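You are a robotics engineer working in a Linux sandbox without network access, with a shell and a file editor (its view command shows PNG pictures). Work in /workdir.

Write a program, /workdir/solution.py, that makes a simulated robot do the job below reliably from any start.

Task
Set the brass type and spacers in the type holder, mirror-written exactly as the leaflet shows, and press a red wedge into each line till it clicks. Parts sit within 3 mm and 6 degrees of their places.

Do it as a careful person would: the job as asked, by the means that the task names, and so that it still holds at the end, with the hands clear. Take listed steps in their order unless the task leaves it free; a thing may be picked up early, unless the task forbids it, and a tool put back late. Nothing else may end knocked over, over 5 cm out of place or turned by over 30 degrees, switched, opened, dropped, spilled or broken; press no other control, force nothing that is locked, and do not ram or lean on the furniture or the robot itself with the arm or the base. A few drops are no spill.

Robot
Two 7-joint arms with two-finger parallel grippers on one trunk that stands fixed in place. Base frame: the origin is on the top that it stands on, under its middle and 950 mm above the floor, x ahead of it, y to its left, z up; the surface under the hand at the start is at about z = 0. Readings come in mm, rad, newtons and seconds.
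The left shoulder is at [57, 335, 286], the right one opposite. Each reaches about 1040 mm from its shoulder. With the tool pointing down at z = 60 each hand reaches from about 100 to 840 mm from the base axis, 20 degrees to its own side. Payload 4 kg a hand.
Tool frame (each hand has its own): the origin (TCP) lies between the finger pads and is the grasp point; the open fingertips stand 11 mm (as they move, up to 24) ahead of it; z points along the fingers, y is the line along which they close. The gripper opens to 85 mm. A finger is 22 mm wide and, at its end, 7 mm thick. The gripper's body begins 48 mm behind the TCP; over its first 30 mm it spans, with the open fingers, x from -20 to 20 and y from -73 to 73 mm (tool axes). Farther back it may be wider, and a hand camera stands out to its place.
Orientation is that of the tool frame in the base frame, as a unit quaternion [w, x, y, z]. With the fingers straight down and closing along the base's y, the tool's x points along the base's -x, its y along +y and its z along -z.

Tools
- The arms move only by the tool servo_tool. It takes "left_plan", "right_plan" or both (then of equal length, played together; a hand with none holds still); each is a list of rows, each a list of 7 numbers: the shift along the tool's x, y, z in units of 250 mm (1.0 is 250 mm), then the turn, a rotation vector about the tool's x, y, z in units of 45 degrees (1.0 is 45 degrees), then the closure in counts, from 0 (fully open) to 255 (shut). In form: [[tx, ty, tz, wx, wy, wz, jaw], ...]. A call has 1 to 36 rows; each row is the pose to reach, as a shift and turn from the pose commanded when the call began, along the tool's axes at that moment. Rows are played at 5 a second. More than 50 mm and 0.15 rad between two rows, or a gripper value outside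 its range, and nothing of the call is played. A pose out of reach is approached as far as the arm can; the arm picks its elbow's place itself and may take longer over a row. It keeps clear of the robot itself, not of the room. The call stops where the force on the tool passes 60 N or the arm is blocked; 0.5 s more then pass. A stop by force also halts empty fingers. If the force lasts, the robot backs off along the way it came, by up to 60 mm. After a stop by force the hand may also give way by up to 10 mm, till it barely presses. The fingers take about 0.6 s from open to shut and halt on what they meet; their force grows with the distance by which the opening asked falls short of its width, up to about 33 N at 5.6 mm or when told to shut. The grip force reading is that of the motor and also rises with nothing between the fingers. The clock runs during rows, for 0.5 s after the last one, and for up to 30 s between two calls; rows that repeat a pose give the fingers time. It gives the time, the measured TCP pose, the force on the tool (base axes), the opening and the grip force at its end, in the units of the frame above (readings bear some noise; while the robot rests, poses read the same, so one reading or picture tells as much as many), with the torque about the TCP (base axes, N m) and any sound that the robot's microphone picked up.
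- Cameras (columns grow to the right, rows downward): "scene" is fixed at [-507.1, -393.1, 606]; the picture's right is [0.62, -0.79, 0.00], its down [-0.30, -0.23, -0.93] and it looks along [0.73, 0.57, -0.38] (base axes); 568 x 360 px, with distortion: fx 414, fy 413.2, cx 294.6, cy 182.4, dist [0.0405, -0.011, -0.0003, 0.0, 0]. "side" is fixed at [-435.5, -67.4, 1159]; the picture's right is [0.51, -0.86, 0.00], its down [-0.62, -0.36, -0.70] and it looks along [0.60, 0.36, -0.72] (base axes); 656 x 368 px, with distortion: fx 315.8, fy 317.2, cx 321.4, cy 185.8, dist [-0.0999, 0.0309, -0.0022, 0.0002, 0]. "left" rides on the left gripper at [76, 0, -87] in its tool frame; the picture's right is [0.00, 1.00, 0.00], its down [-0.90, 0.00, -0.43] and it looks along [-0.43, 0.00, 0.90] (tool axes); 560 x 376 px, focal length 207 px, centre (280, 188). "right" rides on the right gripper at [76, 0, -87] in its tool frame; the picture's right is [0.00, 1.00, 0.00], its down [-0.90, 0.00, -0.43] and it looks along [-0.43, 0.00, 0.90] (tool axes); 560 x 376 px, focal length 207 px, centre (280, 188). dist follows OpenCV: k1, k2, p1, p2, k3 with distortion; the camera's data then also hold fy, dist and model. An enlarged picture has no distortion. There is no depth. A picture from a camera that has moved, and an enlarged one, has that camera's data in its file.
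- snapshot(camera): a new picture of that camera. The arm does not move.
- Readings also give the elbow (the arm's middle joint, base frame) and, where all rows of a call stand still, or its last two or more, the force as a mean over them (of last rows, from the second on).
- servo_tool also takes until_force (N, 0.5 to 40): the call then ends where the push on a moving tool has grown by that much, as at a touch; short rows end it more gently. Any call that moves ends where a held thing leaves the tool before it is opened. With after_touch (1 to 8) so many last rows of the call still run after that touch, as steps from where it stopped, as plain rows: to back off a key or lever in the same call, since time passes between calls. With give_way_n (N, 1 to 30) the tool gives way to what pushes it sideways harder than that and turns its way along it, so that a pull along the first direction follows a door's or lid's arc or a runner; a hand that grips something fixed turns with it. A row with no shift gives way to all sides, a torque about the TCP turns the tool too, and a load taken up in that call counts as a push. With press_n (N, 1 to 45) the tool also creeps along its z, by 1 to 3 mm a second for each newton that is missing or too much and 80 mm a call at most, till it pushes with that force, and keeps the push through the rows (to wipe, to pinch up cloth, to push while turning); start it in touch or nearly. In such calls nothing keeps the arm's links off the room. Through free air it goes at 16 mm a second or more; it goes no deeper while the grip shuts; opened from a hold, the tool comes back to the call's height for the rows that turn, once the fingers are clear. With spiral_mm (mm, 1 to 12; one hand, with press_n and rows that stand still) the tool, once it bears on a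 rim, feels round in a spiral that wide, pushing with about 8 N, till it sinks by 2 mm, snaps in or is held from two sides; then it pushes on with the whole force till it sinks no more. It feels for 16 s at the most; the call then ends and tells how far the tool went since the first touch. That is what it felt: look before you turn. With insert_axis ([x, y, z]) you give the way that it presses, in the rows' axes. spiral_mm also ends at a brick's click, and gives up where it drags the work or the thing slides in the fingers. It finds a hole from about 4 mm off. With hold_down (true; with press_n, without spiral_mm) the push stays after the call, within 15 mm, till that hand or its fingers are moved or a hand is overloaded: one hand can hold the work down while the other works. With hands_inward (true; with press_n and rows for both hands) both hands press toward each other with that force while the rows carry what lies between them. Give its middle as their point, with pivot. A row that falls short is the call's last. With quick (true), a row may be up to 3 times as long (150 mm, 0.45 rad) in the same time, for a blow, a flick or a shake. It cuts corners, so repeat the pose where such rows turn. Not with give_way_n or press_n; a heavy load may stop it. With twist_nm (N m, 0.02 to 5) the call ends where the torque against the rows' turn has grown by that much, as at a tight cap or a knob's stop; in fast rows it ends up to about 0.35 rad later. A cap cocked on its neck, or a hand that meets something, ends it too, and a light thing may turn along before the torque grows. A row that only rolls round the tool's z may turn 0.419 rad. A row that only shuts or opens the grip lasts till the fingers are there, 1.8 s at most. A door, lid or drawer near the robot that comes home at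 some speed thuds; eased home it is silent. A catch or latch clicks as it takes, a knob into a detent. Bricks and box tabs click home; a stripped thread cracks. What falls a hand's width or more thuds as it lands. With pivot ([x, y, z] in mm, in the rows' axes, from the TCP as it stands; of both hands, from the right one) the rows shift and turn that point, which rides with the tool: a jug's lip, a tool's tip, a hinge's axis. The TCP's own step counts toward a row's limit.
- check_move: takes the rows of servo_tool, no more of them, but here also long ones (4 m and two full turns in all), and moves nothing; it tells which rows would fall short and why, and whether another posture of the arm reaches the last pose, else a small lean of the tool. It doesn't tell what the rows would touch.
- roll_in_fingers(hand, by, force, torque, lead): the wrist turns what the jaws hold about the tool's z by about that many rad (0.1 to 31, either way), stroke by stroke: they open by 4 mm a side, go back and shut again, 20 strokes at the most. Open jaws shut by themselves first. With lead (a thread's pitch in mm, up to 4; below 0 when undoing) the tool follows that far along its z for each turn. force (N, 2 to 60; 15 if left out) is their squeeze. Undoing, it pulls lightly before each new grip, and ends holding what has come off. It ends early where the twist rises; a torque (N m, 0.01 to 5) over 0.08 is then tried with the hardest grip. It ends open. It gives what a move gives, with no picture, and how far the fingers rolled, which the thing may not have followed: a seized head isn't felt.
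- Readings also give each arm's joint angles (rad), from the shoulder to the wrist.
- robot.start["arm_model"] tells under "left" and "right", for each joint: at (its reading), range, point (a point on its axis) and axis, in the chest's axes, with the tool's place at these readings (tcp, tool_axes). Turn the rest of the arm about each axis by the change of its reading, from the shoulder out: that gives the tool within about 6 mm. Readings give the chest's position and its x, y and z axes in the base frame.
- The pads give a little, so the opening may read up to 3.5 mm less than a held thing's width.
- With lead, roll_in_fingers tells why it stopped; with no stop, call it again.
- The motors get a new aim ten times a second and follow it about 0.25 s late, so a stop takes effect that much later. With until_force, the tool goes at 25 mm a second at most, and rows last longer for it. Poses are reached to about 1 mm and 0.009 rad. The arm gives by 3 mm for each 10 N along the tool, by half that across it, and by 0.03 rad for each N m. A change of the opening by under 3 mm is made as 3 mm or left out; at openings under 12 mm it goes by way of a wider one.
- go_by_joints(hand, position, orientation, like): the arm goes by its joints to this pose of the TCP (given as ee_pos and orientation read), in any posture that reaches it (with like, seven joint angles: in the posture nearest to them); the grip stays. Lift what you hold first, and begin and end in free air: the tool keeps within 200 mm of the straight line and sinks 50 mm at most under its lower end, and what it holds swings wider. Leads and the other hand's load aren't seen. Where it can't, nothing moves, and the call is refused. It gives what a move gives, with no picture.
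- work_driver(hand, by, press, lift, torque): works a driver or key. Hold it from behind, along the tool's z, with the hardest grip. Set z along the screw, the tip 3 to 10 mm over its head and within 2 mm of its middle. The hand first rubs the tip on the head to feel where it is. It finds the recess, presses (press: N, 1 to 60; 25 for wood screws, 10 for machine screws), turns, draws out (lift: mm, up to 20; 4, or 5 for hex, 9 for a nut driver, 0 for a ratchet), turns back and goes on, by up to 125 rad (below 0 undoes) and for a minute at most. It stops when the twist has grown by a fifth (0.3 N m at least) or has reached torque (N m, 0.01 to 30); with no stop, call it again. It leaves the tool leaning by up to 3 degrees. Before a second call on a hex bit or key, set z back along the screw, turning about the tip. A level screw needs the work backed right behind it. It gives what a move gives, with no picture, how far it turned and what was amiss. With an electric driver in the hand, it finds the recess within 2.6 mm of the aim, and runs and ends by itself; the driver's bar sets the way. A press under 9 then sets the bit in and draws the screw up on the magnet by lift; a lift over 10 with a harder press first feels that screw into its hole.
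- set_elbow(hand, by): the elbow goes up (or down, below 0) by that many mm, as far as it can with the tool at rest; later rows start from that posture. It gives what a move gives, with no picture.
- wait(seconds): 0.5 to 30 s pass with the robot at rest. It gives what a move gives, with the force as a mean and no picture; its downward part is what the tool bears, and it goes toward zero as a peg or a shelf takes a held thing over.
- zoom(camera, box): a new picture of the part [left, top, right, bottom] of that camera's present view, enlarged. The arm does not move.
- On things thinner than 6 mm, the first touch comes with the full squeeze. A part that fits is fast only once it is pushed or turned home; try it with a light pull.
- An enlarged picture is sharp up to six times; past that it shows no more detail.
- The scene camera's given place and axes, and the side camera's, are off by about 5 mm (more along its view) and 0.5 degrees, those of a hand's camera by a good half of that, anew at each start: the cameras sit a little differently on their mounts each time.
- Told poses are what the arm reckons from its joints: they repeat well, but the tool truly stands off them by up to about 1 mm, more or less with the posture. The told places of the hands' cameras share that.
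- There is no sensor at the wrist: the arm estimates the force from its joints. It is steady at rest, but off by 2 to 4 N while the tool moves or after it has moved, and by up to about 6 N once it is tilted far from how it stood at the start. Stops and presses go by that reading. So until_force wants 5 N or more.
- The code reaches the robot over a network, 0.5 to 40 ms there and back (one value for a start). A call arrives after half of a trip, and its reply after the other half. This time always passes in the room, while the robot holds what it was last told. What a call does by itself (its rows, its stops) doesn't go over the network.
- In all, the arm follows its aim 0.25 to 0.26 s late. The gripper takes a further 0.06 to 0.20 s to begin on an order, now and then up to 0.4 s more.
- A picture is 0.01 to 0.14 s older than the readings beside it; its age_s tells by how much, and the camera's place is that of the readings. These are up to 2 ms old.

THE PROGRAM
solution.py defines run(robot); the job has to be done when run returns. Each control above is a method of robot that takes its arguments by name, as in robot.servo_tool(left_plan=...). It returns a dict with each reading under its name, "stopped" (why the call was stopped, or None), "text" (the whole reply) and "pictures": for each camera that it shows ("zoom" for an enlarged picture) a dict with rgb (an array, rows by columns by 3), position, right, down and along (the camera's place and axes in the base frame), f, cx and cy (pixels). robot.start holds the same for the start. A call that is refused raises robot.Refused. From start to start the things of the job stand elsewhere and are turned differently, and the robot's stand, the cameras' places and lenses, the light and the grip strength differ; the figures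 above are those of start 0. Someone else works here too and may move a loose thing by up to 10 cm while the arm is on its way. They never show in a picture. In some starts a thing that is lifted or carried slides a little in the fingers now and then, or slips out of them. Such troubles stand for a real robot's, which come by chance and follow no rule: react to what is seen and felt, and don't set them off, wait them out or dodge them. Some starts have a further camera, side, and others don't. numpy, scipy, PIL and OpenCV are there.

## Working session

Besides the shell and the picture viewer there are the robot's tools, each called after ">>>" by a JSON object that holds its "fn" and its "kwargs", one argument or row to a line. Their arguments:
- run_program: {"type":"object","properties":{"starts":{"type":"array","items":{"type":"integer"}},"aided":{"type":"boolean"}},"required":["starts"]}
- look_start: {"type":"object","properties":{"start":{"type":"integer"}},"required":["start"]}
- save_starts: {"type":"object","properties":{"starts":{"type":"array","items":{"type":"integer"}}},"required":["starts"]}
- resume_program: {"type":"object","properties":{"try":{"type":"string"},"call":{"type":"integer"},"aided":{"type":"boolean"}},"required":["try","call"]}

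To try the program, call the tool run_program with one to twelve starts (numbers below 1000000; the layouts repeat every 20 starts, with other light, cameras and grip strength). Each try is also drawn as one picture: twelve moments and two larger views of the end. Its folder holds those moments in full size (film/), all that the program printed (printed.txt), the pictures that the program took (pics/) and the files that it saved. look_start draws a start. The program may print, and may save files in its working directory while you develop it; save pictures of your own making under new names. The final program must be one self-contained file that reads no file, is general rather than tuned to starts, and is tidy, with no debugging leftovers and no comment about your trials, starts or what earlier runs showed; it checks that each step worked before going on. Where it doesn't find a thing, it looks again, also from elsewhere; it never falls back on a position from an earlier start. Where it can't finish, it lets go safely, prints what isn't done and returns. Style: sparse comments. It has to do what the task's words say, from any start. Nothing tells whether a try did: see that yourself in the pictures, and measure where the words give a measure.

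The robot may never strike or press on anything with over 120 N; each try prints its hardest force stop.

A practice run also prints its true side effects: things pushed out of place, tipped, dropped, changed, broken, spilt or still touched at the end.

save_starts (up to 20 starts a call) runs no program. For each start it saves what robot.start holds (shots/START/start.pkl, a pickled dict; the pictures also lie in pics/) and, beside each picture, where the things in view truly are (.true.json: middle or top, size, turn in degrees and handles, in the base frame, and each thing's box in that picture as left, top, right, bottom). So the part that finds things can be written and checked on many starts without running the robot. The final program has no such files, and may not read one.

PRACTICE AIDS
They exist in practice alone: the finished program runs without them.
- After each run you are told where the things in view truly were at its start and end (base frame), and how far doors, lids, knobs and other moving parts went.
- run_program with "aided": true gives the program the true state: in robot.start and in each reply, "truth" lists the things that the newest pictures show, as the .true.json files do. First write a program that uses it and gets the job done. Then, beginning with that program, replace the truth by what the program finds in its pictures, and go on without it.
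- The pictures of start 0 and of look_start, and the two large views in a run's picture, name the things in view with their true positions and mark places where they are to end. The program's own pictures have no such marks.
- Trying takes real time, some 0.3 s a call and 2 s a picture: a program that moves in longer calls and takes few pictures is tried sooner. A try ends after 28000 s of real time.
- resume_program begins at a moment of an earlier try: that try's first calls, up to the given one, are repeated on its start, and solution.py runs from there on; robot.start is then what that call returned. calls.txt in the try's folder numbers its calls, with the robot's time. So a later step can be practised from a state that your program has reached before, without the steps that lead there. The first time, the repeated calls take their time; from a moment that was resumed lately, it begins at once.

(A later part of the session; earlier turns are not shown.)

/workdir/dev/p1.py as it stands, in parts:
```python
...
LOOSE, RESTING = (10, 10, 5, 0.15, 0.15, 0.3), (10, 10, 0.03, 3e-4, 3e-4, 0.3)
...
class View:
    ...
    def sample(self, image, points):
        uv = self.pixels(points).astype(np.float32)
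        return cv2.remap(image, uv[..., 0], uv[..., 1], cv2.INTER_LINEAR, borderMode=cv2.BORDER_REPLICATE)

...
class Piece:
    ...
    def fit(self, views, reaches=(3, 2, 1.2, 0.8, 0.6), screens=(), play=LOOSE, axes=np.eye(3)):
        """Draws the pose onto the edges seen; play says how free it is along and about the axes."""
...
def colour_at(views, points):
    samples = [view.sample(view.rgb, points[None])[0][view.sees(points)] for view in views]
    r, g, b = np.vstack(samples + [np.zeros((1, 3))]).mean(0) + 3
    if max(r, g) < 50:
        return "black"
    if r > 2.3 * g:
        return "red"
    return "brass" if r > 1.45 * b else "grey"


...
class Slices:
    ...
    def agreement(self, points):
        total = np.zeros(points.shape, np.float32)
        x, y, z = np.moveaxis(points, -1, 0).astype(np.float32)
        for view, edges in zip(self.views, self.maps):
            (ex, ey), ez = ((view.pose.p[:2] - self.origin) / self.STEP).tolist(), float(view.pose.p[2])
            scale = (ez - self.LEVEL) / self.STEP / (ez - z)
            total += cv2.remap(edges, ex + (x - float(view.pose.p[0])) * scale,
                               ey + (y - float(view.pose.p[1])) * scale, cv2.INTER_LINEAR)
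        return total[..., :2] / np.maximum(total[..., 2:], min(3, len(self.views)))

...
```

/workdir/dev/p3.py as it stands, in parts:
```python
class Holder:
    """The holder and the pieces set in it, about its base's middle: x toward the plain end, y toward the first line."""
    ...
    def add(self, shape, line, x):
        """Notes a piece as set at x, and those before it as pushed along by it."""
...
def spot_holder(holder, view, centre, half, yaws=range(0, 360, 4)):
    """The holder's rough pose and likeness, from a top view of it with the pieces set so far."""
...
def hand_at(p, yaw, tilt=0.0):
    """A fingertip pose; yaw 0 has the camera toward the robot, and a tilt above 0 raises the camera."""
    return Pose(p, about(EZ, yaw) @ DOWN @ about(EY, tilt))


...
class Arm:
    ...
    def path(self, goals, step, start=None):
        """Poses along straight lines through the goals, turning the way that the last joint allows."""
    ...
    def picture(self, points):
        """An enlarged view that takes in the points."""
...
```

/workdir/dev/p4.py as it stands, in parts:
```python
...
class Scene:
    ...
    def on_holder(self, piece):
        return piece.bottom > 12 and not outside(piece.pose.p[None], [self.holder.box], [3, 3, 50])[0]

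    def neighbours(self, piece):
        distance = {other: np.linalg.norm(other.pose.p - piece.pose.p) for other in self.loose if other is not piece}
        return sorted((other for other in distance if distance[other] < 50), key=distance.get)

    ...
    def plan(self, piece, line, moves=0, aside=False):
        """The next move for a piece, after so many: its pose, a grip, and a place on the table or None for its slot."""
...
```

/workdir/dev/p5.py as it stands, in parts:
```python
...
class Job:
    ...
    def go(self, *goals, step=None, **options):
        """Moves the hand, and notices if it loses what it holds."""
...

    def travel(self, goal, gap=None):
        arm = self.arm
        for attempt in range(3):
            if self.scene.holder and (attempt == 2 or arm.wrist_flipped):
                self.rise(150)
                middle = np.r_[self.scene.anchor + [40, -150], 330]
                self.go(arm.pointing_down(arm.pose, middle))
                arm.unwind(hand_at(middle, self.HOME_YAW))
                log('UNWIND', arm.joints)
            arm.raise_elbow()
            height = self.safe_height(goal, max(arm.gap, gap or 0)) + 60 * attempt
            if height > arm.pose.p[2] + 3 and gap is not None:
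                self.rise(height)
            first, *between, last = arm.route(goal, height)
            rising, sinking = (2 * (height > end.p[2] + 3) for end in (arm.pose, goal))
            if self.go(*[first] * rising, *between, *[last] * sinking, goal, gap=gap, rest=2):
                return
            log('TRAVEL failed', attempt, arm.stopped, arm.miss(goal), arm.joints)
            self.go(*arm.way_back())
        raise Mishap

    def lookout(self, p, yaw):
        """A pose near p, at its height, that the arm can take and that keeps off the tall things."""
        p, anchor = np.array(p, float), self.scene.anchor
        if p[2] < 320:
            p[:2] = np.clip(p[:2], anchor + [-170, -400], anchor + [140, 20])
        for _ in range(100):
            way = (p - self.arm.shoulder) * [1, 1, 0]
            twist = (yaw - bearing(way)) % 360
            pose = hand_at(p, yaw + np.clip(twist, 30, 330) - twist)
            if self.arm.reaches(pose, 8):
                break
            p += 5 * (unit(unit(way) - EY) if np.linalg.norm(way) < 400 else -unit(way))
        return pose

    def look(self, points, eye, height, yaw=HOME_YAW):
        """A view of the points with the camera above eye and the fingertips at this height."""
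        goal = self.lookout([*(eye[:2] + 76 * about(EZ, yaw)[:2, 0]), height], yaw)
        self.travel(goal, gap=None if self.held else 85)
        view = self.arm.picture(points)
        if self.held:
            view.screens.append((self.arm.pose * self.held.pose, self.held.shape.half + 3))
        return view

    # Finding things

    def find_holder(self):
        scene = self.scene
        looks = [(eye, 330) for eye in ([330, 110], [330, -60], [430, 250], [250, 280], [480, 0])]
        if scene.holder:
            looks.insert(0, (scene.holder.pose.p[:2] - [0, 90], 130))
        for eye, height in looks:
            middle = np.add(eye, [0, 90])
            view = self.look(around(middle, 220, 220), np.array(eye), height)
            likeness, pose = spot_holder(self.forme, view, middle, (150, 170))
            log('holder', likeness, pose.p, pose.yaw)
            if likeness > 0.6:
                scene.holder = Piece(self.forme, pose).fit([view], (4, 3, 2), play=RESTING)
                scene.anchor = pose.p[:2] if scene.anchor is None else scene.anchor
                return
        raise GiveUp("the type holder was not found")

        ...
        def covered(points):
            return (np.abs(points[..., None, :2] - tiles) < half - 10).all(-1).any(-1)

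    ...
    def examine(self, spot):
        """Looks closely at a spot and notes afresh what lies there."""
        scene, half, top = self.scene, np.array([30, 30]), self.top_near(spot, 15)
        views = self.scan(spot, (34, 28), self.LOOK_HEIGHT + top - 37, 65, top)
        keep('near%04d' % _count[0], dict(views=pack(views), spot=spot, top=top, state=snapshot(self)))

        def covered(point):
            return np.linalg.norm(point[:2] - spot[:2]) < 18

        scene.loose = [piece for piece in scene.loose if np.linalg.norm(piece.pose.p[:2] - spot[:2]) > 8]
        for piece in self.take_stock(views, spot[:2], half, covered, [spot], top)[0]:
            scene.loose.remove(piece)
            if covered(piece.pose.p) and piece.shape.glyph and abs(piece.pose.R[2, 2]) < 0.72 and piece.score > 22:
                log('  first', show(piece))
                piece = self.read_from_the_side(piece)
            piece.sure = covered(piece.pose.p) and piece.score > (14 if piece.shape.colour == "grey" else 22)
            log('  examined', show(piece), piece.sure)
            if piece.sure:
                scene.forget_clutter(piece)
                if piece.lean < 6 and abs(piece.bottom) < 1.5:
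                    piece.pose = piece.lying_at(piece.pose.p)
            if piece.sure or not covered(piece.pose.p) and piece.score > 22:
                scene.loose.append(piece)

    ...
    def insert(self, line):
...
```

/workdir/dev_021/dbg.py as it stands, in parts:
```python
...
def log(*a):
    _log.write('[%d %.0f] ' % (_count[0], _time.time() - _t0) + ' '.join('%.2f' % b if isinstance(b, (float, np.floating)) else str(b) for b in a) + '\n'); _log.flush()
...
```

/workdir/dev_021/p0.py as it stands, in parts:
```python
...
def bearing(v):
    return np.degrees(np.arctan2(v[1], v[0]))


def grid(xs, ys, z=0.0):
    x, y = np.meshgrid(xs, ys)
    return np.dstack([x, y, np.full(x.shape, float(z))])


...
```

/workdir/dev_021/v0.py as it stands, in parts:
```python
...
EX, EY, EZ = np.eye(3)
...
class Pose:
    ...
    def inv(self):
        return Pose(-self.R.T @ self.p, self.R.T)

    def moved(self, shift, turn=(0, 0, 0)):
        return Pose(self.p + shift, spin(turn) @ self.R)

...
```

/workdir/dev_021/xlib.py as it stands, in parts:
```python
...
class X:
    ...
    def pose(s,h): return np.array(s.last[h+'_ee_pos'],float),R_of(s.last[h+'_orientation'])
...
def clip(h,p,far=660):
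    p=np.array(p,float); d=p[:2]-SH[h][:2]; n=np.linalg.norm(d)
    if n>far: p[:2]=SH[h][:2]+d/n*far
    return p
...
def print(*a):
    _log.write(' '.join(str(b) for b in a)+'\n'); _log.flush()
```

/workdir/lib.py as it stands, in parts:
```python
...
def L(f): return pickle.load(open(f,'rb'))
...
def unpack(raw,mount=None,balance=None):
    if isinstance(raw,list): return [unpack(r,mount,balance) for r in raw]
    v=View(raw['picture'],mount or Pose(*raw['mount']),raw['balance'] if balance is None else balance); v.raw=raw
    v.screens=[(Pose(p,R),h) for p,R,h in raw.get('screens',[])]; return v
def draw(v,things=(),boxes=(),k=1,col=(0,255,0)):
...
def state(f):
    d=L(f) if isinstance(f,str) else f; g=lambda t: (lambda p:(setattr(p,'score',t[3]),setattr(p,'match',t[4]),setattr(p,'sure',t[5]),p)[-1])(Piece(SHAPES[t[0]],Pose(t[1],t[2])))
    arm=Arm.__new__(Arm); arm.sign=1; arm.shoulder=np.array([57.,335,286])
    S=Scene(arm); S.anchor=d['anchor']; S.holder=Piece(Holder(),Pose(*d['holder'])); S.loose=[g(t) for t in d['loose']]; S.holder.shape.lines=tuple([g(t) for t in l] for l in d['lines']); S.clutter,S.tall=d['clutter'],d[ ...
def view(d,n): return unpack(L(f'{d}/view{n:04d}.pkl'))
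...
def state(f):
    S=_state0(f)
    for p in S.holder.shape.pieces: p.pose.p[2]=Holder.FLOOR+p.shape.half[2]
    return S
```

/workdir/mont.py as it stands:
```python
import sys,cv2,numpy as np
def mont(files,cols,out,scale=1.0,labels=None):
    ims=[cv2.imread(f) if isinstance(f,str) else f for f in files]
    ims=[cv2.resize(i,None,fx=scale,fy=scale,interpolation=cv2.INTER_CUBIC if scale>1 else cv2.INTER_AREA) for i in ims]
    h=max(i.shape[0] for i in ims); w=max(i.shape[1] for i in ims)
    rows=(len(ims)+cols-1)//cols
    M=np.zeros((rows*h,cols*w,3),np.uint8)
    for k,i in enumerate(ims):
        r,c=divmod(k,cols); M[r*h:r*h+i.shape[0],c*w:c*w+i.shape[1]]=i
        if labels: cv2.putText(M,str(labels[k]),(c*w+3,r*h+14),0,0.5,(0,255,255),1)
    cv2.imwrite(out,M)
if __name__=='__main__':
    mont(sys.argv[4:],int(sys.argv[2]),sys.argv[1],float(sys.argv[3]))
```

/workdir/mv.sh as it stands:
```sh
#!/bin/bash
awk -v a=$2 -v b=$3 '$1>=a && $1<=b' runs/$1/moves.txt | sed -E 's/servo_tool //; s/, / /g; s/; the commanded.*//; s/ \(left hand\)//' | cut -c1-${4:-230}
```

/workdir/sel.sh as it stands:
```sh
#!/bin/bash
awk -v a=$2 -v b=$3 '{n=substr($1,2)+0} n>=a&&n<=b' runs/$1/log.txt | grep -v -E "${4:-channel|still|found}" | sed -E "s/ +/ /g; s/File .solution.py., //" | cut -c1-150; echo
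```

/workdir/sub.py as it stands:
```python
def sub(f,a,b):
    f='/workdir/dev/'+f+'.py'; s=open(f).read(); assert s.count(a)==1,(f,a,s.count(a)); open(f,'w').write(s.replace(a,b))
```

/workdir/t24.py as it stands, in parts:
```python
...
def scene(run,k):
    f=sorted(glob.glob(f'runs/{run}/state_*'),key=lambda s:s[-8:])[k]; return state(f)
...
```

```bash
cd /workdir; ./sel.sh 022_start69 624 800 "still|====|MISHAP|first" | cut -c1-135 | head -60; ./mv.sh 022_start69 750 762 200
```

```text
[624 3317] channel 0.75 0.75 [ 0.13 -0.15 -0. ] [-0. 0. 0.]
[624 3317] SET M 0.81 [-0.3 0.18 0. ] [-0. -0. 0.3]
[624 3317] plan O 2.77 ('[-2.97 0. 1.25] [180. 0. 0.]', 170, 29.0, np.True_) None
[624 3317] HOLDER BELIEF MOVED 60 6.08
[626 3324] hover O sc 174 m 0.80 at [398.6 55.3 20.1] up [-0. 0. 1.] lean 0 low 9.3 yaw -90 shift [ 0.24 0.06 -0. ] -0.02
[629 3333] closed 20.90 21.00 0.00 [0.09 0.22 0.03] [ 0.8 -0.4 3.2]
[631 3346] DROP O [20.95 5.18 34.65]
[634 3354] LOST O 0.00 [409.76 282.75 88.04]
[648 3386] channel 0.10 0.10 [-0.1 -0.08 -0. ] [-0. -0. 0.3]
[651 3393] holder 0.56 [363.58 296.79 0. ] -88.00
[654 3405] holder 0.70 [364. 296. 0.] -88.00
[658 3421] channel 0.74 0.68 [-0.05 0.22 0.03] [-0. 0. 0.1]
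[668 3534] examined 2 sc 68 m 0.61 at [252.6 48.8 10.8] up [0. 1. 0.] lean 1 low 0.1 yaw -54 True
[677 3572] examined wide sc 68 m 0.73 at [304.4 135.5 19. ] up [ 0. -0. 1.] lean 0 low 8.9 yaw 90 True
[685 3637] examined thin sc 46 m 0.74 at [311.9 -15.4 19.1] up [-0. 0. 1.] lean 0 low 9.1 yaw 53 True
[738 3823] channel 0.73 0.68 [ 0.19 -0.03 0.03] [-0. 0. -0.]
[738 3891] found O sc 76 m 0.71 at [590.9 286.9 8.6] up [ 1. -0. 0.] lean 0 low -0.7 yaw 125
[738 3891] found wedge sc 67 m 0.73 at [449.9 10.9 16.5] up [-1. -0. -0.1] lean 5 low 9.1 yaw 140
[738 3891] found wide sc 41 m 0.57 at [208.3 32.1 6.7] up [-0. 0. 1.] lean 3 low -4.0 yaw -1
[738 3891] found L sc 17 m 0.42 at [387.2 311.6 43.9] up [ 1. -0.1 0. ] lean 5 low 36.7 yaw 93
[748 3997] examined O sc 72 m 0.66 at [590.6 286.8 9.2] up [1. 0. 0.] lean 1 low -0.2 yaw 125 True
[757 4038] plan O 120.27 ('[ 4.74 -7.21 0. ] [-53.7 -89.3 89.3]', 106, 32.4, np.True_) [487. 266. 9.23] [ 35.2 -84.9 35.2]
[758 4098] TEXT ['stops so far: 1, the hardest at 84 N', 'stopped in row 17 (left hand): the force on the tool passed its limit at 84 N
[758 4098] TRAVEL failed 0 stopped in row 17 (left hand): the force on the tool passed its limit at 84 N (the readings are from after t
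[759 4105] TEXT ['stops so far: 1, the hardest at 84 N']
[760 4107] TEXT ['stops so far: 1, the hardest at 84 N']
[761 4117] TEXT ['stops so far: 1, the hardest at 84 N']
[762 4118] hover O sc 87 m 0.83 at [591. 287.3 9.2] up [ 1. 0. -0.] lean 0 low -0.0 yaw 126 shift [ 0.4 0.49 -0. ] 0.55
[763 4119] TEXT ['stops so far: 1, the hardest at 84 N']
[764 4121] TEXT ['stops so far: 1, the hardest at 84 N']
[765 4124] TEXT ['stops so far: 1, the hardest at 84 N']
[765 4124] closed 23.20 23.40 -0.10 [-0.38 -0.39 -0.24] [0.6 2. 3.4]
[766 4126] TEXT ['stops so far: 1, the hardest at 84 N']
[767 4160] TEXT ['stops so far: 1, the hardest at 84 N']
[768 4177] TEXT ['stops so far: 1, the hardest at 84 N']
[769 4178] hold 0.55 0.55 [ 0.14 -0.08 -0.02] [-0. -0. -0.3] across 0.16 gap 23.20
[770 4180] TEXT ['stops so far: 1, the hardest at 84 N']
[771 4184] TEXT ['stops so far: 1, the hardest at 84 N']
[771 4184] put [-0.17 0.04 0.33] [ 0.1 -0.9 3.6]
[772 4186] TEXT ['stops so far: 1, the hardest at 84 N']
[773 4188] TEXT ['stops so far: 1, the hardest at 84 N']
[774 4191] TEXT ['stops so far: 1, the hardest at 84 N']
[775 4202] TEXT ['stops so far: 1, the hardest at 84 N']
[776 4209] TEXT ['stops so far: 1, the hardest at 84 N']
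[778 4212] TEXT ['stops so far: 1, the hardest at 84 N']
[780 4216] TEXT ['stops so far: 1, the hardest at 84 N']
[782 4220] TEXT ['stops so far: 1, the hardest at 84 N']
[784 4229] TEXT ['stops so far: 1, the hardest at 84 N']
[785 4231] examined O sc 94 m 0.62 at [487.2 267.6 9.7] up [-1. -0. 0.] lean 1 low 0.3 yaw -136 True
[785 4235] plan O 45.76 ('[3.48 0. 3.26] [ -0. -125. -0.]', 86, 30.0, np.True_) [487. 311. 10.75] [ -0. -0. -90.]
[786 4249] TEXT ['stops so far: 1, the hardest at 84 N']
[787 4250] hover O sc 179 m 0.79 at [488.2 268.6 9.2] up [1. 0. 0.] lean 0 low 0.0 yaw 45 shift [1. 1.06 0. ] 0.28
[788 4252] TEXT ['stops so far: 1, the hardest at 84 N']
[789 4254] TEXT ['stops so far: 1, the hardest at 84 N']
[790 4256] TEXT ['stops so far: 1, the hardest at 84 N']
[790 4256] closed 20.90 21.00 0.00 [-0.31 0.61 0.49] [3.2 1.4 4.5]
[791 4259] TEXT ['stops so far: 1, the hardest at 84 N']
[792 4276] TEXT ['stops so far: 1, the hardest at 84 N']
[793 4291] TEXT ['stops so far: 1, the hardest at 84 N']
[794 4292] hold 0.83 0.83 [-0.72 -0.36 0.28] [ 0. 0.4 -0. ] across 0.85 gap 20.90
750 7 t 1214.8 p [438.9 316.1 157.5] F [1.0 -0.2 2.0] w 84.8 j [-0.157 0.374 -0.25 1.951 0.122 0.829 1.41] el [209.0 359.1 677.8] 
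752 3 t 1216.0 p [452.1 316.0 157.3] F [-0.9 0.4 2.0] w 84.8 j [-0.152 0.398 -0.246 1.909 0.127 0.845 1.408] el [219.0 360.2 674.0] 
754 5 t 1217.6 p [335.1 315.9 158.1] F [0.5 -0.2 0.5] w 84.8 j [-0.202 0.168 -0.283 2.25 0.07 0.728 1.438] el [126.1 349.0 701.1] 
756 3 t 1218.7 p [321.9 315.8 157.9] F [0.7 -0.9 0.9] w 84.8 j [-0.208 0.14 -0.286 2.285 0.061 0.719 1.447] el [115.0 347.1 703.2] 
758 19 t 1242.8 p [596.5 282.9 146.1] F [-0.4 0.7 7.9] w 32.4 j [0.253 0.517 -0.042 1.923 0.951 0.463 1.412] el [262.0 282.8 652.0] ['stops so far: 1 the hardest at 84 N' 'stopped in row 17: the force
759 14 t 1246.3 p [320.4 314.7 158.9] F [0.1 -0.7 1.4] w 32.4 j [-0.188 0.141 -0.278 2.278 0.066 0.737 1.426] el [115.2 346.0 703.1] ['stops so far: 1 the hardest at 84 N']
760 2 t 1247.3 p [319.7 313.1 220.2] F [-0.9 -0.5 -0.8] w 32.4 j [-0.201 0.017 -0.281 2.152 0.023 0.984 1.471] el [65.0 336.9 707.2] ['stops so far: 1 the hardest at 84 N']
761 20 t 1251.9 p [585.4 285.4 56.8] F [1.3 0.6 2.2] w 32.4 j [0.321 0.71 0.024 1.916 1.065 0.422 1.258] el [322.0 249.0 604.9] ['stops so far: 1 the hardest at 84 N']
```

```bash
cd /workdir; ./sel.sh 022_start64 345 545 "still|====|MISHAP|channel" | cut -c1-150 | head -50; ./mv.sh 022_start64 522 535 260
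```

```text
[345 1860] DROP I [ -1.32 -12.27 34.89]
[348 1869] LOST I 0.00 [313.66 119.22 87.47]
[362 1923] found I sc 70 m 0.67 at [279.1 91.5 25.2] up [ 0.9 -0.5 -0. ] lean 27 low 16.4 yaw 98
[371 1991] examined thin sc 46 m 0.65 at [278.6 91.2 25.8] up [0.9 0. 0.4] lean 25 low 17.9 yaw -171 True
[379 2033] first A sc 59 m 0.62 at [207.8 -54.9 10. ] up [ 1. -0. 0.] lean 0 low 0.9 yaw -24
[381 2063] examined O sc 56 m 0.59 at [207.6 -54.9 9.2] up [ 1. -0. 0.] lean 1 low -0.2 yaw -24 True
[390 2099] first S sc 55 m 0.61 at [ 197.6 -123.4 10.6] up [ 0. -1. 0.] lean 1 low -0.1 yaw 86
[392 2123] examined S sc 66 m 0.62 at [ 197.6 -123.4 10.6] up [ 0. -1. 0.] lean 1 low -0.1 yaw 84 True
[401 2167] examined wide sc 65 m 0.71 at [255.4 -64.3 19.1] up [-0. -0. 1.] lean 0 low 9.0 yaw 90 True
[409 2243] examined wide sc 53 m 0.63 at [ 302.5 -264.2 18.9] up [0. 0. 1.] lean 0 low 8.9 yaw 90 True
[425 2377] examined thin sc 46 m 0.72 at [ 302.6 -224.2 19. ] up [0. 0. 1.] lean 0 low 8.9 yaw 90 True
[470 2587] found wedge sc 53 m 0.66 at [ 309. -186.5 16. ] up [-1. -0. 0.] lean 0 low 9.5 yaw 91
[470 2587] found wedge sc 50 m 0.70 at [ 255.6 -104.3 19.8] up [0. 0. 1.] lean 1 low 8.9 yaw -90
[470 2587] found wide sc 35 m 0.54 at [159.3 -68.6 7.3] up [-0. -0. 1.] lean 2 low -3.2 yaw 179
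[470 2587] found wide sc 38 m 0.56 at [ 159.4 -168.5 7. ] up [-0. -0.1 1. ] lean 3 low -3.9 yaw 178
[478 2682] examined wide sc 23 m 0.46 at [ 158.9 -168.8 8.9] up [ 0. -0. 1.] lean 3 low -1.6 yaw -0 True
[486 2746] examined wide sc 24 m 0.48 at [159.1 -68.7 8.9] up [-0. 0. 1.] lean 3 low -1.9 yaw -180 True
[524 2870] TEXT ['left hand out of reach, approached as far as the arm can: row 4 (row 4: the arm would meet the other arm; short by 17.0 mm and 0.0 r
[524 2870] TRAVEL failed 0 None 16.50 [ 89.38 54.72 33.4 45.32 -26.7 85.6 23.78]
[527 2880] TEXT ['left hand out of reach, approached as far as the arm can: row 4 (row 4: the arm would meet the other arm; short by 20.0 mm and 0.0 r
[527 2880] TRAVEL failed 1 None 63.09 [ 86.97 53.69 33.52 35.52 -26.7 95.4 21.43]
[531 2898] UNWIND [63.71 22.52 16.21 70.19 -6.3 88.12 41.71]
[533 2906] TEXT ['left hand out of reach, approached as far as the arm can: row 3 (row 3: joint 6 at its end (1 is at the shoulder); short by 19.0 mm 
[533 2906] TRAVEL failed 2 None 350.69 [ 63.88 34.32 1.32 27.62 -0.92 117.97 26.81]

522 3 t 850.4 p [299.7 -304.0 188.1] F [-0.1 0.9 0.7] w 85.3 j [1.333 1.061 0.546 0.532 -0.468 1.614 0.506] el [153.0 -27.0 488.0] 
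524 6 t 851.8 p [190.3 -304.4 189.6] F [1.1 0.3 -0.3] w 85.3 j [1.56 0.955 0.583 0.791 -0.466 1.494 0.415] el [69.9 -14.9 525.9] ['left hand out of reach approached as far as the arm can: row 4 (row 4: the arm would meet the other arm; short by 17.0 mm and 0.0
525 4 t 853.2 p [300.2 -302.9 187.5] F [-0.6 0.6 0.3] w 85.3 j [1.332 1.058 0.539 0.545 -0.466 1.607 0.508] el [153.0 -25.9 490.0] 
526 2 t 854.3 p [301.0 -302.5 248.7] F [0.7 0.5 -0.9] w 85.3 j [1.262 1.087 0.518 0.246 -0.475 1.84 0.428] el [178.9 -25.0 479.1] 
527 9 t 855.6 p [193.9 -303.6 248.7] F [1.6 -0.8 0.0] w 85.3 j [1.518 0.937 0.585 0.62 -0.466 1.665 0.374] el [84.1 -9.8 531.8] ['left hand out of reach approached as far as the arm can: row 4 (row 4: the arm would meet the other arm; short by 20.0 mm and 0.0 
528 4 t 857.7 p [300.7 -303.3 249.1] F [1.2 0.4 0.1] w 85.3 j [1.26 1.096 0.532 0.225 -0.49 1.852 0.431] el [181.0 -25.9 474.8] 
529 1 t 859.1 p [300.5 -303.3 249.1] F [1.0 0.7 0.3] w 85.3 j [1.26 1.096 0.532 0.225 -0.49 1.852 0.431] el [181.0 -25.9 474.8] 
530 7 t 861.5 p [340.9 -53.9 353.9] F [1.4 -0.3 -1.0] w 85.3 j [1.363 0.442 0.717 1.225 -0.284 1.578 0.616] el [105.1 151.9 664.0] 
531 go_by_joints 0 t 863.4 p [340.1 -53.8 353.8] F [-0.6 0.5 -0.3] w 85.3 j [1.112 0.393 0.283 1.225 -0.11 1.538 0.728] el [137.1 187.0 674.2] 
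532 4 t 864.8 p [339.7 -53.8 474.2] F [1.5 1.3 -1.7] w 85.3 j [1.056 0.449 0.269 0.74 -0.127 1.96 0.709] el [155.3 172.1 663.8] 
533 19 t 866.7 p [288.5 -132.1 472.3] F [1.0 1.3 1.3] w 85.3 j [1.115 0.599 0.023 0.482 -0.016 2.059 0.468] el [169.2 120.1 634.0] ['left hand out of reach approached as far as the arm can: row 3 (row 3: joint 6 at its end (1 is at the shoulder); short by 19.0
534 3 t 867.8 p [339.2 -53.0 474.4] F [-1.0 -0.6 0.4] w 85.3 j [0.942 0.445 0.019 0.74 -0.014 1.951 0.641] el [171.0 186.0 666.0] 
535 16 t 871.5 p [369.3 116.4 188.6] F [1.0 0.8 -1.4] w 85.3 j [0.688 0.298 0.113 1.922 -0.045 0.922 1.019] el [159.0 255.2 688.0] 
```

```bash
cd /workdir; ls runs/022_start69/film | head -20; ls runs/022_start69/pics | head -8; cat > t33.py <<'EOF'
from lib import *
d='runs/022_start69'
ims=[cv2.imread(f) for f in sorted(glob.glob(d+'/pics/000_s*.png'))]
for n in (741,743,745,762):
    if os.path.exists(f'{d}/view{n:04d}.pkl'): ims.append(draw(view(d,n)))
print(len(ims),[os.path.basename(f) for f in sorted(glob.glob(d+'/view07[3-6]*'))])
mont(ims,2,'o.png',1)
EOF
python t33.py
```

```text
00_0s.png
01_40s.png
02_114s.png
03_204s.png
04_312s.png
05_440s.png
06_547s.png
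07_750s.png
08_1027s.png
09_1277s.png
10_1515s.png
11_1759s.png
000_left.json
000_left.png
000_right.json
000_right.png
000_scene.json
000_scene.png
000_side.json
000_side.png
3 ['view0730.pkl', 'view0732.pkl', 'view0734.pkl', 'view0736.pkl', 'view0738.pkl', 'view0740.pkl', 'view0742.pkl', 'view0744.pkl', 'view0746.pkl', 'view0748.pkl', 'view0751.pkl', 'view0753.pkl', 'view0755.pkl', 'view0757.pkl', 'view0762.pkl', 'view0769.pkl']
```

View /workdir/runs/022_start69/film.png

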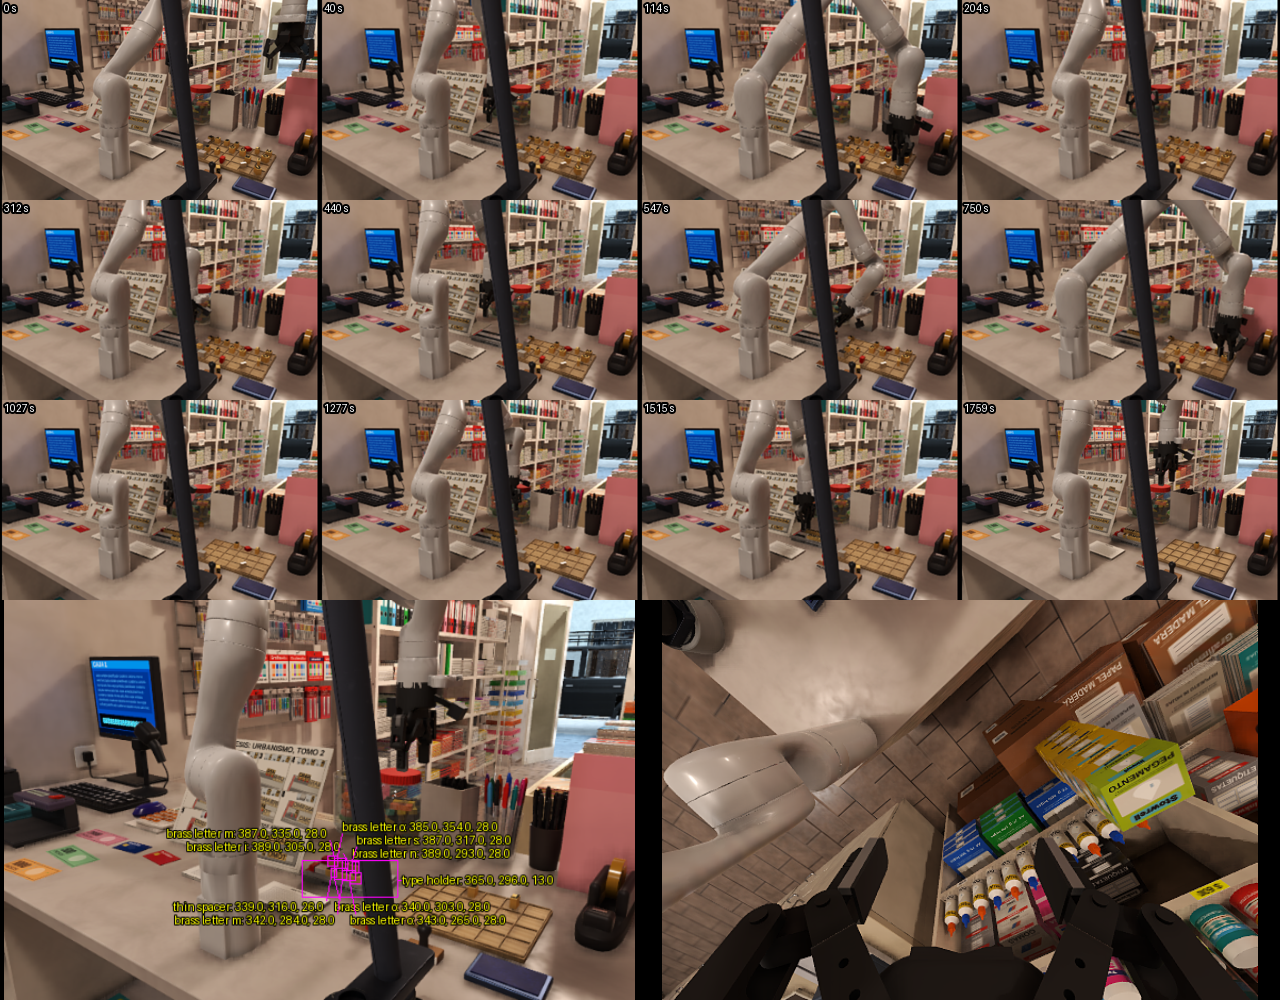

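```bash
cd /workdir; ./sel.sh 022_start74 289 345 "still|====|MISHAP|channel" | cut -c1-140; ./sel.sh 022_start74 544 680 "still|====|MISHAP" | cut -c1-140
```

```text
[302 1646] found I sc 95 m 0.72 at [325.6 270.5 24.6] up [ 0.9 -0. 0.5] lean 29 low 15.1 yaw 174
[302 1646] found thin sc 26 m 0.50 at [211.7 309.2 4. ] up [-1. 0. 0.1] lean 8 low -1.4 yaw -0
[311 1712] first I sc 104 m 0.75 at [325.5 270.6 24.2] up [ 0.9 -0. 0.5] lean 29 low 14.8 yaw 174
[313 1741] examined I sc 113 m 0.75 at [325.5 270.5 24.5] up [ 0.9 -0. 0.5] lean 29 low 15.2 yaw 174 True
[313 1741] examined wide sc 17 m 0.43 at [322.8 262.7 43.6] up [ 0.8 -0.3 0.4] lean 32 low 24.6 yaw -175 True
[313 1742] plan I inf None None
[313 1749] plan wide 44.97 ('[6.46 0. 4.01] [ -0. -125. -0.]', 87, 30.0, np.True_) [425. 257. 10.] [ -0. -0. -90.]
[315 1777] hover wide sc -3 m 0.28 at [322.6 262.8 43.6] up [ 0.8 -0.3 0.4] lean 32 low 24.6 yaw -173 shift [-0.2 0.14 -0. ] 2.38
[315 1778] plan I inf None None
[324 1818] plan I 228.68 ('[ 1.64 -0.27 0.89] [-90.1 -88.4 51.7]', 161, 32.4305749665685, np.False_) [425. 257. 9.33] [ 89.8 -7. 151.2]
[326 1845] hover I sc 112 m 0.82 at [325.8 270.8 24.4] up [ 0.9 -0. 0.5] lean 29 low 15.1 yaw 174 shift [ 0.21 0.19 -0. ] -0.22
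[329 1854] closed 10.40 23.43 -12.83 [ 0.06 -0.04 0.01] [ 3. 1.6 12. ]
[332 1868] hold 0.22 0.22 [-0.16 0.32 -0.12] [ 0.1 0. -0.1] across 0.38 gap 6.80
[335 1880] put [-0.22 -0.15 8.81] [-0.1 1.5 1.5]

[544 2965] channel 0.65 0.75 [ 0.2 -0.3 -0. ] [ 0. -0. 0.]
[544 2965] SET wide 0.69 [-0.2 0.46 0. ] [-0. 0. -0.2]
[544 2966] plan T 3.71 ('[-5.1 0. 1.25] [180. 0. 0.]', 124, 29.0, np.True_) None
[544 2966] HOLDER BELIEF MOVED 8 2.24
[546 2973] hover T sc 159 m 0.79 at [301.5 40.6 20. ] up [-0. 0. 1.] lean 0 low 9.2 yaw -89 shift [ 0.01 0.33 -0. ] -0.68
[549 2980] closed 20.80 21.00 0.00 [ 0.43 -0.39 0.2 ] [1.3 1.2 0.3]
[552 2995] hold 0.83 0.83 [ 0.11 0.33 -0.06] [-0. 0.1 -0. ] across 0.35 gap 20.80
[552 2995] channel 0.27 0.23 [1.28 0.09 0. ] [-0. -0. 0.3]
[554 3004] holder 0.45 [382.84 403.22 0. ] -256.00
[556 3021] holder 0.48 [300. 240. 0.] -92.00
[558 3035] holder 0.50 [224. 142. 0.] 40.00
[559 3051] TEXT ['heard: thud', 'stopped in row 16 (left hand): the held thing left the tool; the commanded pose is now the measured one']
[560 3055] LOST T 0.00 [429.67 326.73 329.9 ]
[573 3084] channel 0.16 0.17 [1.58 0.12 0. ] [ 0. -0. 0.]
[576 3092] holder 0.69 [298.84 239.22 0. ] -92.00
[580 3103] channel 0.75 0.67 [-0.24 -0.05 0.01] [-0. 0. -0.]
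[580 3121] found T sc 65 m 0.67 at [394.4 338.8 6.7] up [ 1. 0. -0.] lean 1 low -0.7 yaw -18
[588 3178] first T sc 58 m 0.64 at [394.4 338.7 7.1] up [1. 0. 0.] lean 1 low -0.2 yaw -18
[591 3210] examined T sc 67 m 0.63 at [394.5 338.6 7.3] up [1. 0. 0.] lean 1 low -0.0 yaw -18 True
[591 3211] plan T 82.91 ('[-0.25 0. 3.88] [ 109.6 -0. -142.8]', 151, 30.0, np.True_) [425. 212. 7.1] [ 69.3 -69.3 69.3]
[593 3231] hover T sc -7 m 0.24 at [395. 338.2 7.1] up [ 1. -0. -0.] lean 0 low 0.0 yaw -15 shift [ 0.45 -0.41 0. ] 2.94
[602 3260] examined E sc 54 m 0.68 at [408.5 317.1 7.1] up [-1. 0. 0.] lean 1 low 0.1 yaw 134 False
[602 3260] examined thin sc 20 m 0.49 at [393.2 366.7 12.5] up [ 0.2 -0.3 0.9] lean 22 low -0.9 yaw 15 False
[610 3307] examined wide sc 21 m 0.45 at [157.5 -16.3 14.4] up [ 0.1 -0.4 0.9] lean 22 low -0.0 yaw -92 True
[626 3428] first E sc 60 m 0.69 at [408.6 317. 7. ] up [-1. 0. 0.] lean 1 low -0.1 yaw 134
[629 3459] examined E sc 56 m 0.63 at [408.5 316.9 7.2] up [-1. 0. 0.] lean 1 low 0.1 yaw 134 True
[629 3460] plan T 94.43 ('[0.7 0. 0.25] [ 0. 90. 0.]', 168, 30.0, np.True_) [425. 257. 7.1] [ 80.2 61.5 -80.2]
[632 3481] hover T sc 56 m 0.73 at [408.4 317.3 6.8] up [-1. 0. 0.] lean 0 low -0.3 yaw 134 shift [-0.17 0.4 -0. ] -0.28
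[634 3487] closed 29.60 21.00 8.80 [ -0.17 0.38 -11.8 ] [ 0.6 0.2 -1.1]
[645 3521] first E sc 60 m 0.69 at [408.5 317. 7.2] up [-1. 0. 0.] lean 1 low 0.2 yaw 134
[648 3564] examined T sc 57 m 0.63 at [408.6 316.9 7.4] up [1. 0. 0.] lean 1 low 0.0 yaw -46 True
[648 3564] plan T 109.99 ('[1.7 0. 0.25] [ 127.3 0. -127.3]', 122, 30.0, np.True_) [425. 257. 7.1] [ 58.1 -75.7 58.1]
[651 3586] hover T sc 50 m 0.69 at [408.4 317.1 7.1] up [ 1. -0. 0.] lean 0 low -0.0 yaw -46 shift [-0.11 0.21 -0. ] -0.29
[654 3596] closed 20.80 21.00 0.00 [ 0.35 -0.28 -2. ] [-0.2 1.4 0.4]
[657 3616] hold 0.71 0.71 [ 0.3 -0.02 0.46] [-0. 0.8 0. ] across 0.55 gap 20.80
[659 3624] put [ 0.12 -0.18 -0.7 ] [ 1. -1.1 -1.4]
[670 3667] first T sc 85 m 0.64 at [424.8 258.4 7.1] up [ 1. -0. 0.] lean 2 low -0.5 yaw 75
[672 3699] examined T sc 93 m 0.66 at [424.8 258.5 7. ] up [ 1. -0. 0.] lean 2 low -0.5 yaw 75 True
[672 3701] plan T 45.87 ('[3.21 0. 1.26] [ -0. -125. -0.]', 80, 30.0, np.True_) [425. 257. 10.75] [ -0. -0. -90.]
[675 3717] hover T sc 157 m 0.78 at [425.3 259.4 7.1] up [ 1. -0. 0.] lean 0 low 0.0 yaw 75 shift [0.49 0.98 0. ] 0.27
[678 3722] closed 20.80 21.00 0.00 [-0.41 -0.27 0.38] [ 0.4 1.2 -0.1]
```

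```bash
cd /workdir; cat > t34.py <<'EOF'
import glob,re,numpy as np,collections
R=collections.defaultdict(list)
for d in sorted(glob.glob('runs/01[3-9]*')+glob.glob('runs/02*')):
    try: lines=open(d+'/log.txt').readlines()
    except: continue
    good=[]
    for i,l in enumerate(lines):
        if (m:=re.search(r'hover (\S+) sc \S+ m \S+ at \[(.*?)\]',l)) and (c:=next((re.search(r'closed (\S+) (\S+) (\S+)',x) for x in lines[i+1:i+3] if 'closed' in x),None)) and -14<float(c[3])<1.6: good.append((i,m[1],np.array(m[2].split(),float)))
    seen=set()
    for i,l in enumerate(lines):
        if m:=re.search(r'examined (\S+) sc (\S+) m (\S+) at \[(.*?)\].*low (\S+) .* True',l):
            p=np.array(m[4].split(),float); key=(m[1],*np.round(p/6))
            if key in seen: continue
            seen.add(key); real=any(j>i and np.linalg.norm(q-p)<5 for j,n,q in good)
            if int(m[2])<45: R[m[1] if m[1] in('wide','thin','wedge') else 'letter',real].append(f'{m[2]}/{m[3][2:]}'+('' if real else f'@{d[5:8]}:{d[-2:]}:{int(p[0])},{int(p[1])},{int(p[2])}'))
for k in sorted(R): print(k,*sorted(R[k]))
EOF
python t34.py
```

```text
('letter', False) 43/57@020:74:419,257,8
('letter', True) 25/46 38/56 44/52 44/57 44/60
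('thin', False) 29/55@020:41:461,153,4 31/57@020:41:461,152,3 34/63@022:69:487,310,9 36/62@022:69:487,311,3 37/63@022:69:360,348,29 42/67@014:48:300,-225,18 44/70@020:74:343,122,9
('thin', True) 28/57 30/58 30/60 32/57 33/59 33/62 35/63 36/62 36/63 37/63 37/63 37/64 37/65 38/64 38/65 39/65 40/66 40/66 40/66 40/66 41/67 41/68 42/67 42/68 42/70 43/69 43/69 43/69 44/70
('wedge', True) 42/63
('wide', False) 16/40@017:62:206,36,14 16/40@020:74:211,305,12 17/40@017:62:259,363,13 17/43@022:74:322,262,43 18/42@020:74:157,-16,13 21/45@022:74:157,-16,14 23/46@022:64:158,-168,8 24/47@022:64:158,-168,9 24/48@022:64:159,-68,8 29/50@020:41:429,163,11 31/51@020:74:158,-19,8 40/56@020:74:158,80,8
('wide', True) 34/51 41/56 42/58
```

```bash
cd /workdir; cat > t33.py <<'EOF'
from lib import *
d='runs/022_start64'
n=L(glob.glob(d+'/near037[01].pkl')[0]); vs=unpack(n['views']); ims=[]
for v in vs:
    I=np.clip(v.rgb[...,::-1],0,255).astype(np.uint8); ims.append(I)
    print(np.round(v.sample(v.rgb,(n['spot']+grid([-2,0,2],[-3,0,3]).reshape(-1,3))[None])[0].mean(0)))
mont(ims,4,'o.png',0.65)
EOF
python t33.py
```

```text
[181. 179. 130.]
[189. 192. 148.]
[178. 174. 123.]
[174. 170. 120.]
```

View /workdir/o.png

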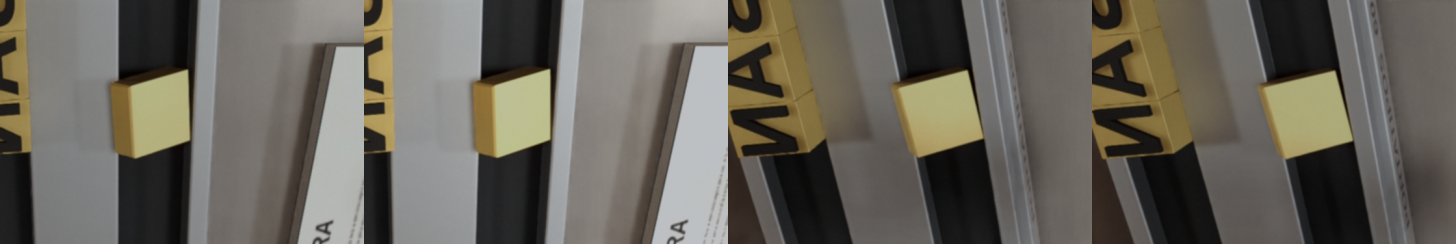

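```bash
cd /workdir; grep -h -E "hover" runs/01[3-9]*/log.txt runs/021*/log.txt | awk '$8<0.5' | cut -c1-120 | head; grep -l -E "hover \S+ sc \S+ m 0\.[0-4]" runs/01[3-9]*/log.txt runs/021*/log.txt; cat > ed.py <<'EOF'
from sub import sub
sub('p1', '''    return "brass" if r > 1.45 * b else "grey"
''', '''    return "brass" if r > 1.45 * b or g > max(1.2 * b, 0.93 * r) else "grey"
''')
sub('p1', '''np.maximum(total[..., 2:], min(3, len(self.views)))''', '''np.maximum(total[..., 2:], np.clip(len(self.views), 1, 3))''')
sub('p5', '''            piece.sure = covered(piece.pose.p) and piece.score > (14 if piece.shape.colour == "grey" else 22)
''', '''            piece.sure = covered(piece.pose.p) and piece.score > (28 if piece.name == "wide" else 20)
''')
sub('p5', '''            if self.go(*[first] * rising, *between, *[last] * sinking, goal, gap=gap, rest=2):
''', '''            if self.go(*[first] * rising, *between, *[last] * sinking, goal, gap=gap, rest=2, **caution):
''')
sub('p5', '''    def travel(self, goal, gap=None):
        arm = self.arm
''', '''    def travel(self, goal, gap=None):
        """Takes the hand over what is in the way; by feel, if it has to leave the open space."""
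        arm = self.arm
        cramped = self.scene.holder and max(map(self.scene.among_tall_things, (arm.pose, goal))) > 5
        caution = {"until_force": 12} if cramped else {}
''')
sub('p5', '''            p[:2] = np.clip(p[:2], anchor + [-170, -400], anchor + [140, 20])
''', '''            p[:2] = np.clip(p[:2], (anchor[0] - 170, max(anchor[1] - 400, -270)), anchor + [140, 20])
''')
sub('p5', '''        self.travel(goal, gap=None if self.held else 85)
        view = self.arm.picture(points)
''', '''        if self.held:
            self.travel(goal)
        else:
            with suppress(Mishap):
                self.travel(goal, gap=85)
        view = self.arm.picture(points)
''')
sub('p5', '''            looks.insert(0, (scene.holder.pose.p[:2] - [0, 90], 130))
        for eye, height in looks:
            middle = np.add(eye, [0, 90])
''', '''            looks.insert(0, (scene.holder.pose.p[:2] - [0, 60], 190))
        for eye, height in looks:
            middle = np.add(eye, [0, 0.27 * height])
''')
sub('p5', '''            if likeness > 0.6:
                scene.holder = Piece(self.forme, pose).fit([view], (4, 3, 2), play=RESTING)
                scene.anchor = pose.p[:2] if scene.anchor is None else scene.anchor
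''', '''            holder = Piece(self.forme, pose).fit([view], (4, 3, 2, 1.2), play=RESTING)
            log('holder match', holder.match)
            if likeness > 0.6 or likeness > 0.4 and holder.match > 0.6:
                scene.holder = holder
                scene.anchor = pose.p[:2] if scene.anchor is None else scene.anchor
''')
EOF
python ed.py; cat > t35.py <<'EOF'
from lib import *
for d,calls in (('022_start74',(554,556,558,576)),('022_start69',(651,654)),('022_start41',(238,240))):
    d='runs/'+d; sts=sorted(glob.glob(d+'/state_*'),key=lambda f:f[-8:])
    for n in calls:
        S=state([f for f in sts if int(f[-8:-4])<n][-1]); v=view(d,n); H=Pose(*v.raw['hand'])
        mid=(H.p[:2]+[0,14]); lk,pose=spot_holder(S.holder.shape,v,mid,(150,170)); h=Piece(S.holder.shape,pose).fit([v],(4,3,2,1.2),play=RESTING)
        print(d[-2:],n,'z %.0f like %.2f match %.2f'%(H.p[2],lk,h.match),'err',np.round(h.pose.p-S.holder.pose.p,1))
EOF
python t35.py
```

```text
[221 762] hover wedge sc -34 m 0.07 at [474.3 159.1   7.3] up [ 1. -0.  0.] lean 0 low 0.7 yaw 106 shift [-1.16  0.56  0
[414 2402] hover wedge sc -18 m 0.18 at [475.7 154.9  10.3] up [0. 0. 1.] lean 0 low -0.4 yaw -92 shift [ 0.26 -0.27  0.
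[329 1216] hover O sc 56 m 0.34 at [260.6 -91.5  14.1] up [0.1 0.1 1. ] lean 7 low 1.9 yaw -28 shift [ 0.75  0.   -0.  ]
runs/013_start50/log.txt
runs/014_start56/log.txt
runs/017_start77/log.txt
74 554 z 130 like 0.45 match 0.15 err [ 82.5 162.7  -0.1]
74 556 z 330 like 0.66 match 0.74 err [ 0.1 -0.2 -0.1]
74 558 z 330 like 0.48 match 0.15 err [ -75.5 -361.4   -0.1]
74 576 z 130 like 0.69 match 0.78 err [ 0.4 -0.  -0.1]
69 651 z 130 like 0.56 match 0.68 err [ 0.   0.5 -0.1]
69 654 z 330 like 0.70 match 0.68 err [-0.2  0.3 -0.1]
41 238 z 130 like 0.57 match 0.63 err [-0.4  0.1 -0. ]
41 240 z 330 like 0.84 match 0.77 err [-0.7 -0.3 -0. ]
```

```bash
cd /workdir; cat dev/e8.py dev/e7.py; ls runs/021_start67/state*; cat > ed.py <<'EOF'
from sub import sub
sub('p5', 'likeness > 0.4 and holder.match > 0.6', 'likeness > 0.4 and holder.match > 0.55')
sub('p5', '''    def clear_away(self, pieces, line):''', '''    def drag(self, piece):
        """Draws a piece that lies in a channel away from the line's end, with the shut fingers pressed on it."""
        arm, holder = self.arm, self.scene.holder
        way = -holder.pose.R[:, 0]
        shift = way * np.clip(holder.pose.inv()(piece.pose.p)[0] + Holder.END - 19, 0, 35)
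        hand = hand_at([*(piece.pose.p + 6 * way)[:2], Holder.TOP - 3], bearing(way))
        self.travel(hand.moved(28 * EZ), gap=0)
        self.go(hand, until_force=6)
        log('drag touch', arm.pose.p, arm.force)
        self.go(arm.aim.moved(shift), step=3, press_n=8)
        log('dragged', arm.pose.p, arm.force)
        self.go(arm.aim.moved(28 * EZ))
        self.scene.loose.remove(piece)
        self.last_seen = self.to_search = piece.pose.p + shift

    def clear_away(self, pieces, line):''')
sub('p5', '''            if not (plan := scene.plan(piece, line, moves)):
                piece.sure = self.clear_away(scene.neighbours(piece), line)
                return
''', '''            if not (plan := scene.plan(piece, line, moves)):
                if scene.on_holder(piece) and piece.bottom < Holder.TOP - 3:
                    return self.drag(piece)
                piece.sure = self.clear_away(scene.neighbours(piece), line)
                return
''')
EOF
python ed.py
```

```text
def run(robot):
    robot = Spy(robot)
    for k in range(1):
        r = robot.zoom(camera='left', box=[200, 170, 360, 290])
        cv2.imwrite('z%d.png' % k, r['pictures']['zoom']['rgb'][..., ::-1])
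    r = robot.snapshot(camera='left'); cv2.imwrite('s.png', r['pictures']['left']['rgb'][..., ::-1])
    for k in range(4):
        r = robot.servo_tool(left_plan=[[0, 0, 1.5 / 250, 0, 0, 0, 255 * (1 - 23.45 / 85.2)]] * 3)
        print(r['left_ee_pos'], r['left_ft_force'], r['left_ft_torque'], r['left_grip_width'])
    r = robot.zoom(camera='left', box=[200, 170, 360, 290])
    cv2.imwrite('z1.png', r['pictures']['zoom']['rgb'][..., ::-1])

def run(robot):
    r = Spy(robot); arm = Arm(r, 'left'); arm.jaw = 255
    print('joints', arm.joints, arm.pose.p, arm.gap)
    def go(goal, like):
        tcp = goal * Pose(-TIP * EZ); x, y, z, w = Rotation.from_matrix(tcp.R).as_quat().tolist()
        try:
            rep = r.go_by_joints(hand='left', position=tcp.p.tolist(), orientation=[w, x, y, z], **({'like': np.radians(like).tolist()} if like is not None else {}))
            arm.note(rep); print('ok', arm.joints, arm.pose.p, arm.gap, rep['clock']); return True
        except r.Refused as e: print('refused', e)
    goal = hand_at([405, 146, 330], 90)
    like = [-bearing(goal.p - arm.shoulder), 10, 0, 95, 0, 75, 180 - arm.twist(goal)]
    wrist = arm.pose(-WRIST * EZ); fore = unit(wrist - arm.elbow); z = arm.pose.R[:, 2]
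    turn = arm.pose.R.T @ (np.radians(12) * unit(np.cross(z, fore))) - np.sign(arm.joints[6]) * np.radians(15) * EZ
    rows = [[0, 0, 0, *map(float, k * turn / (np.pi / 4)), 255] for k in (1 / 3, 2 / 3, 1, 1)]
    arm.note(r.servo_tool(left_plan=rows)); print('eased', arm.joints, arm.pose.p)
    if not go(goal, like):
        arm.move(arm.pose.moved(130 * EZ)); print('raised', arm.joints, arm.pose.p)
        if not go(goal, like):
            arm.move(hand_at(arm.pose.p, arm.pose.yaw)); print('upright', arm.joints, arm.pose.p)
            go(goal, like)
runs/021_start67/state_2_0339.pkl
runs/021_start67/state_A_0120.pkl
runs/021_start67/state_B_0106.pkl
runs/021_start67/state_I_0148.pkl
runs/021_start67/state_M_0176.pkl
runs/021_start67/state_M_0288.pkl
runs/021_start67/state_N_0134.pkl
runs/021_start67/state_O_0190.pkl
runs/021_start67/state_O_0274.pkl
runs/021_start67/state_O_0302.pkl
runs/021_start67/state_R_0090.pkl
runs/021_start67/state_S_0162.pkl
runs/021_start67/state_T_0260.pkl
runs/021_start67/state_U_0076.pkl
runs/021_start67/state_start_0062.pkl
runs/021_start67/state_thin_0325.pkl
runs/021_start67/state_wedge_0223.pkl
runs/021_start67/state_wedge_0410.pkl
runs/021_start67/state_wide_0246.pkl
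runs/021_start67/state_wide_0362.pkl
```

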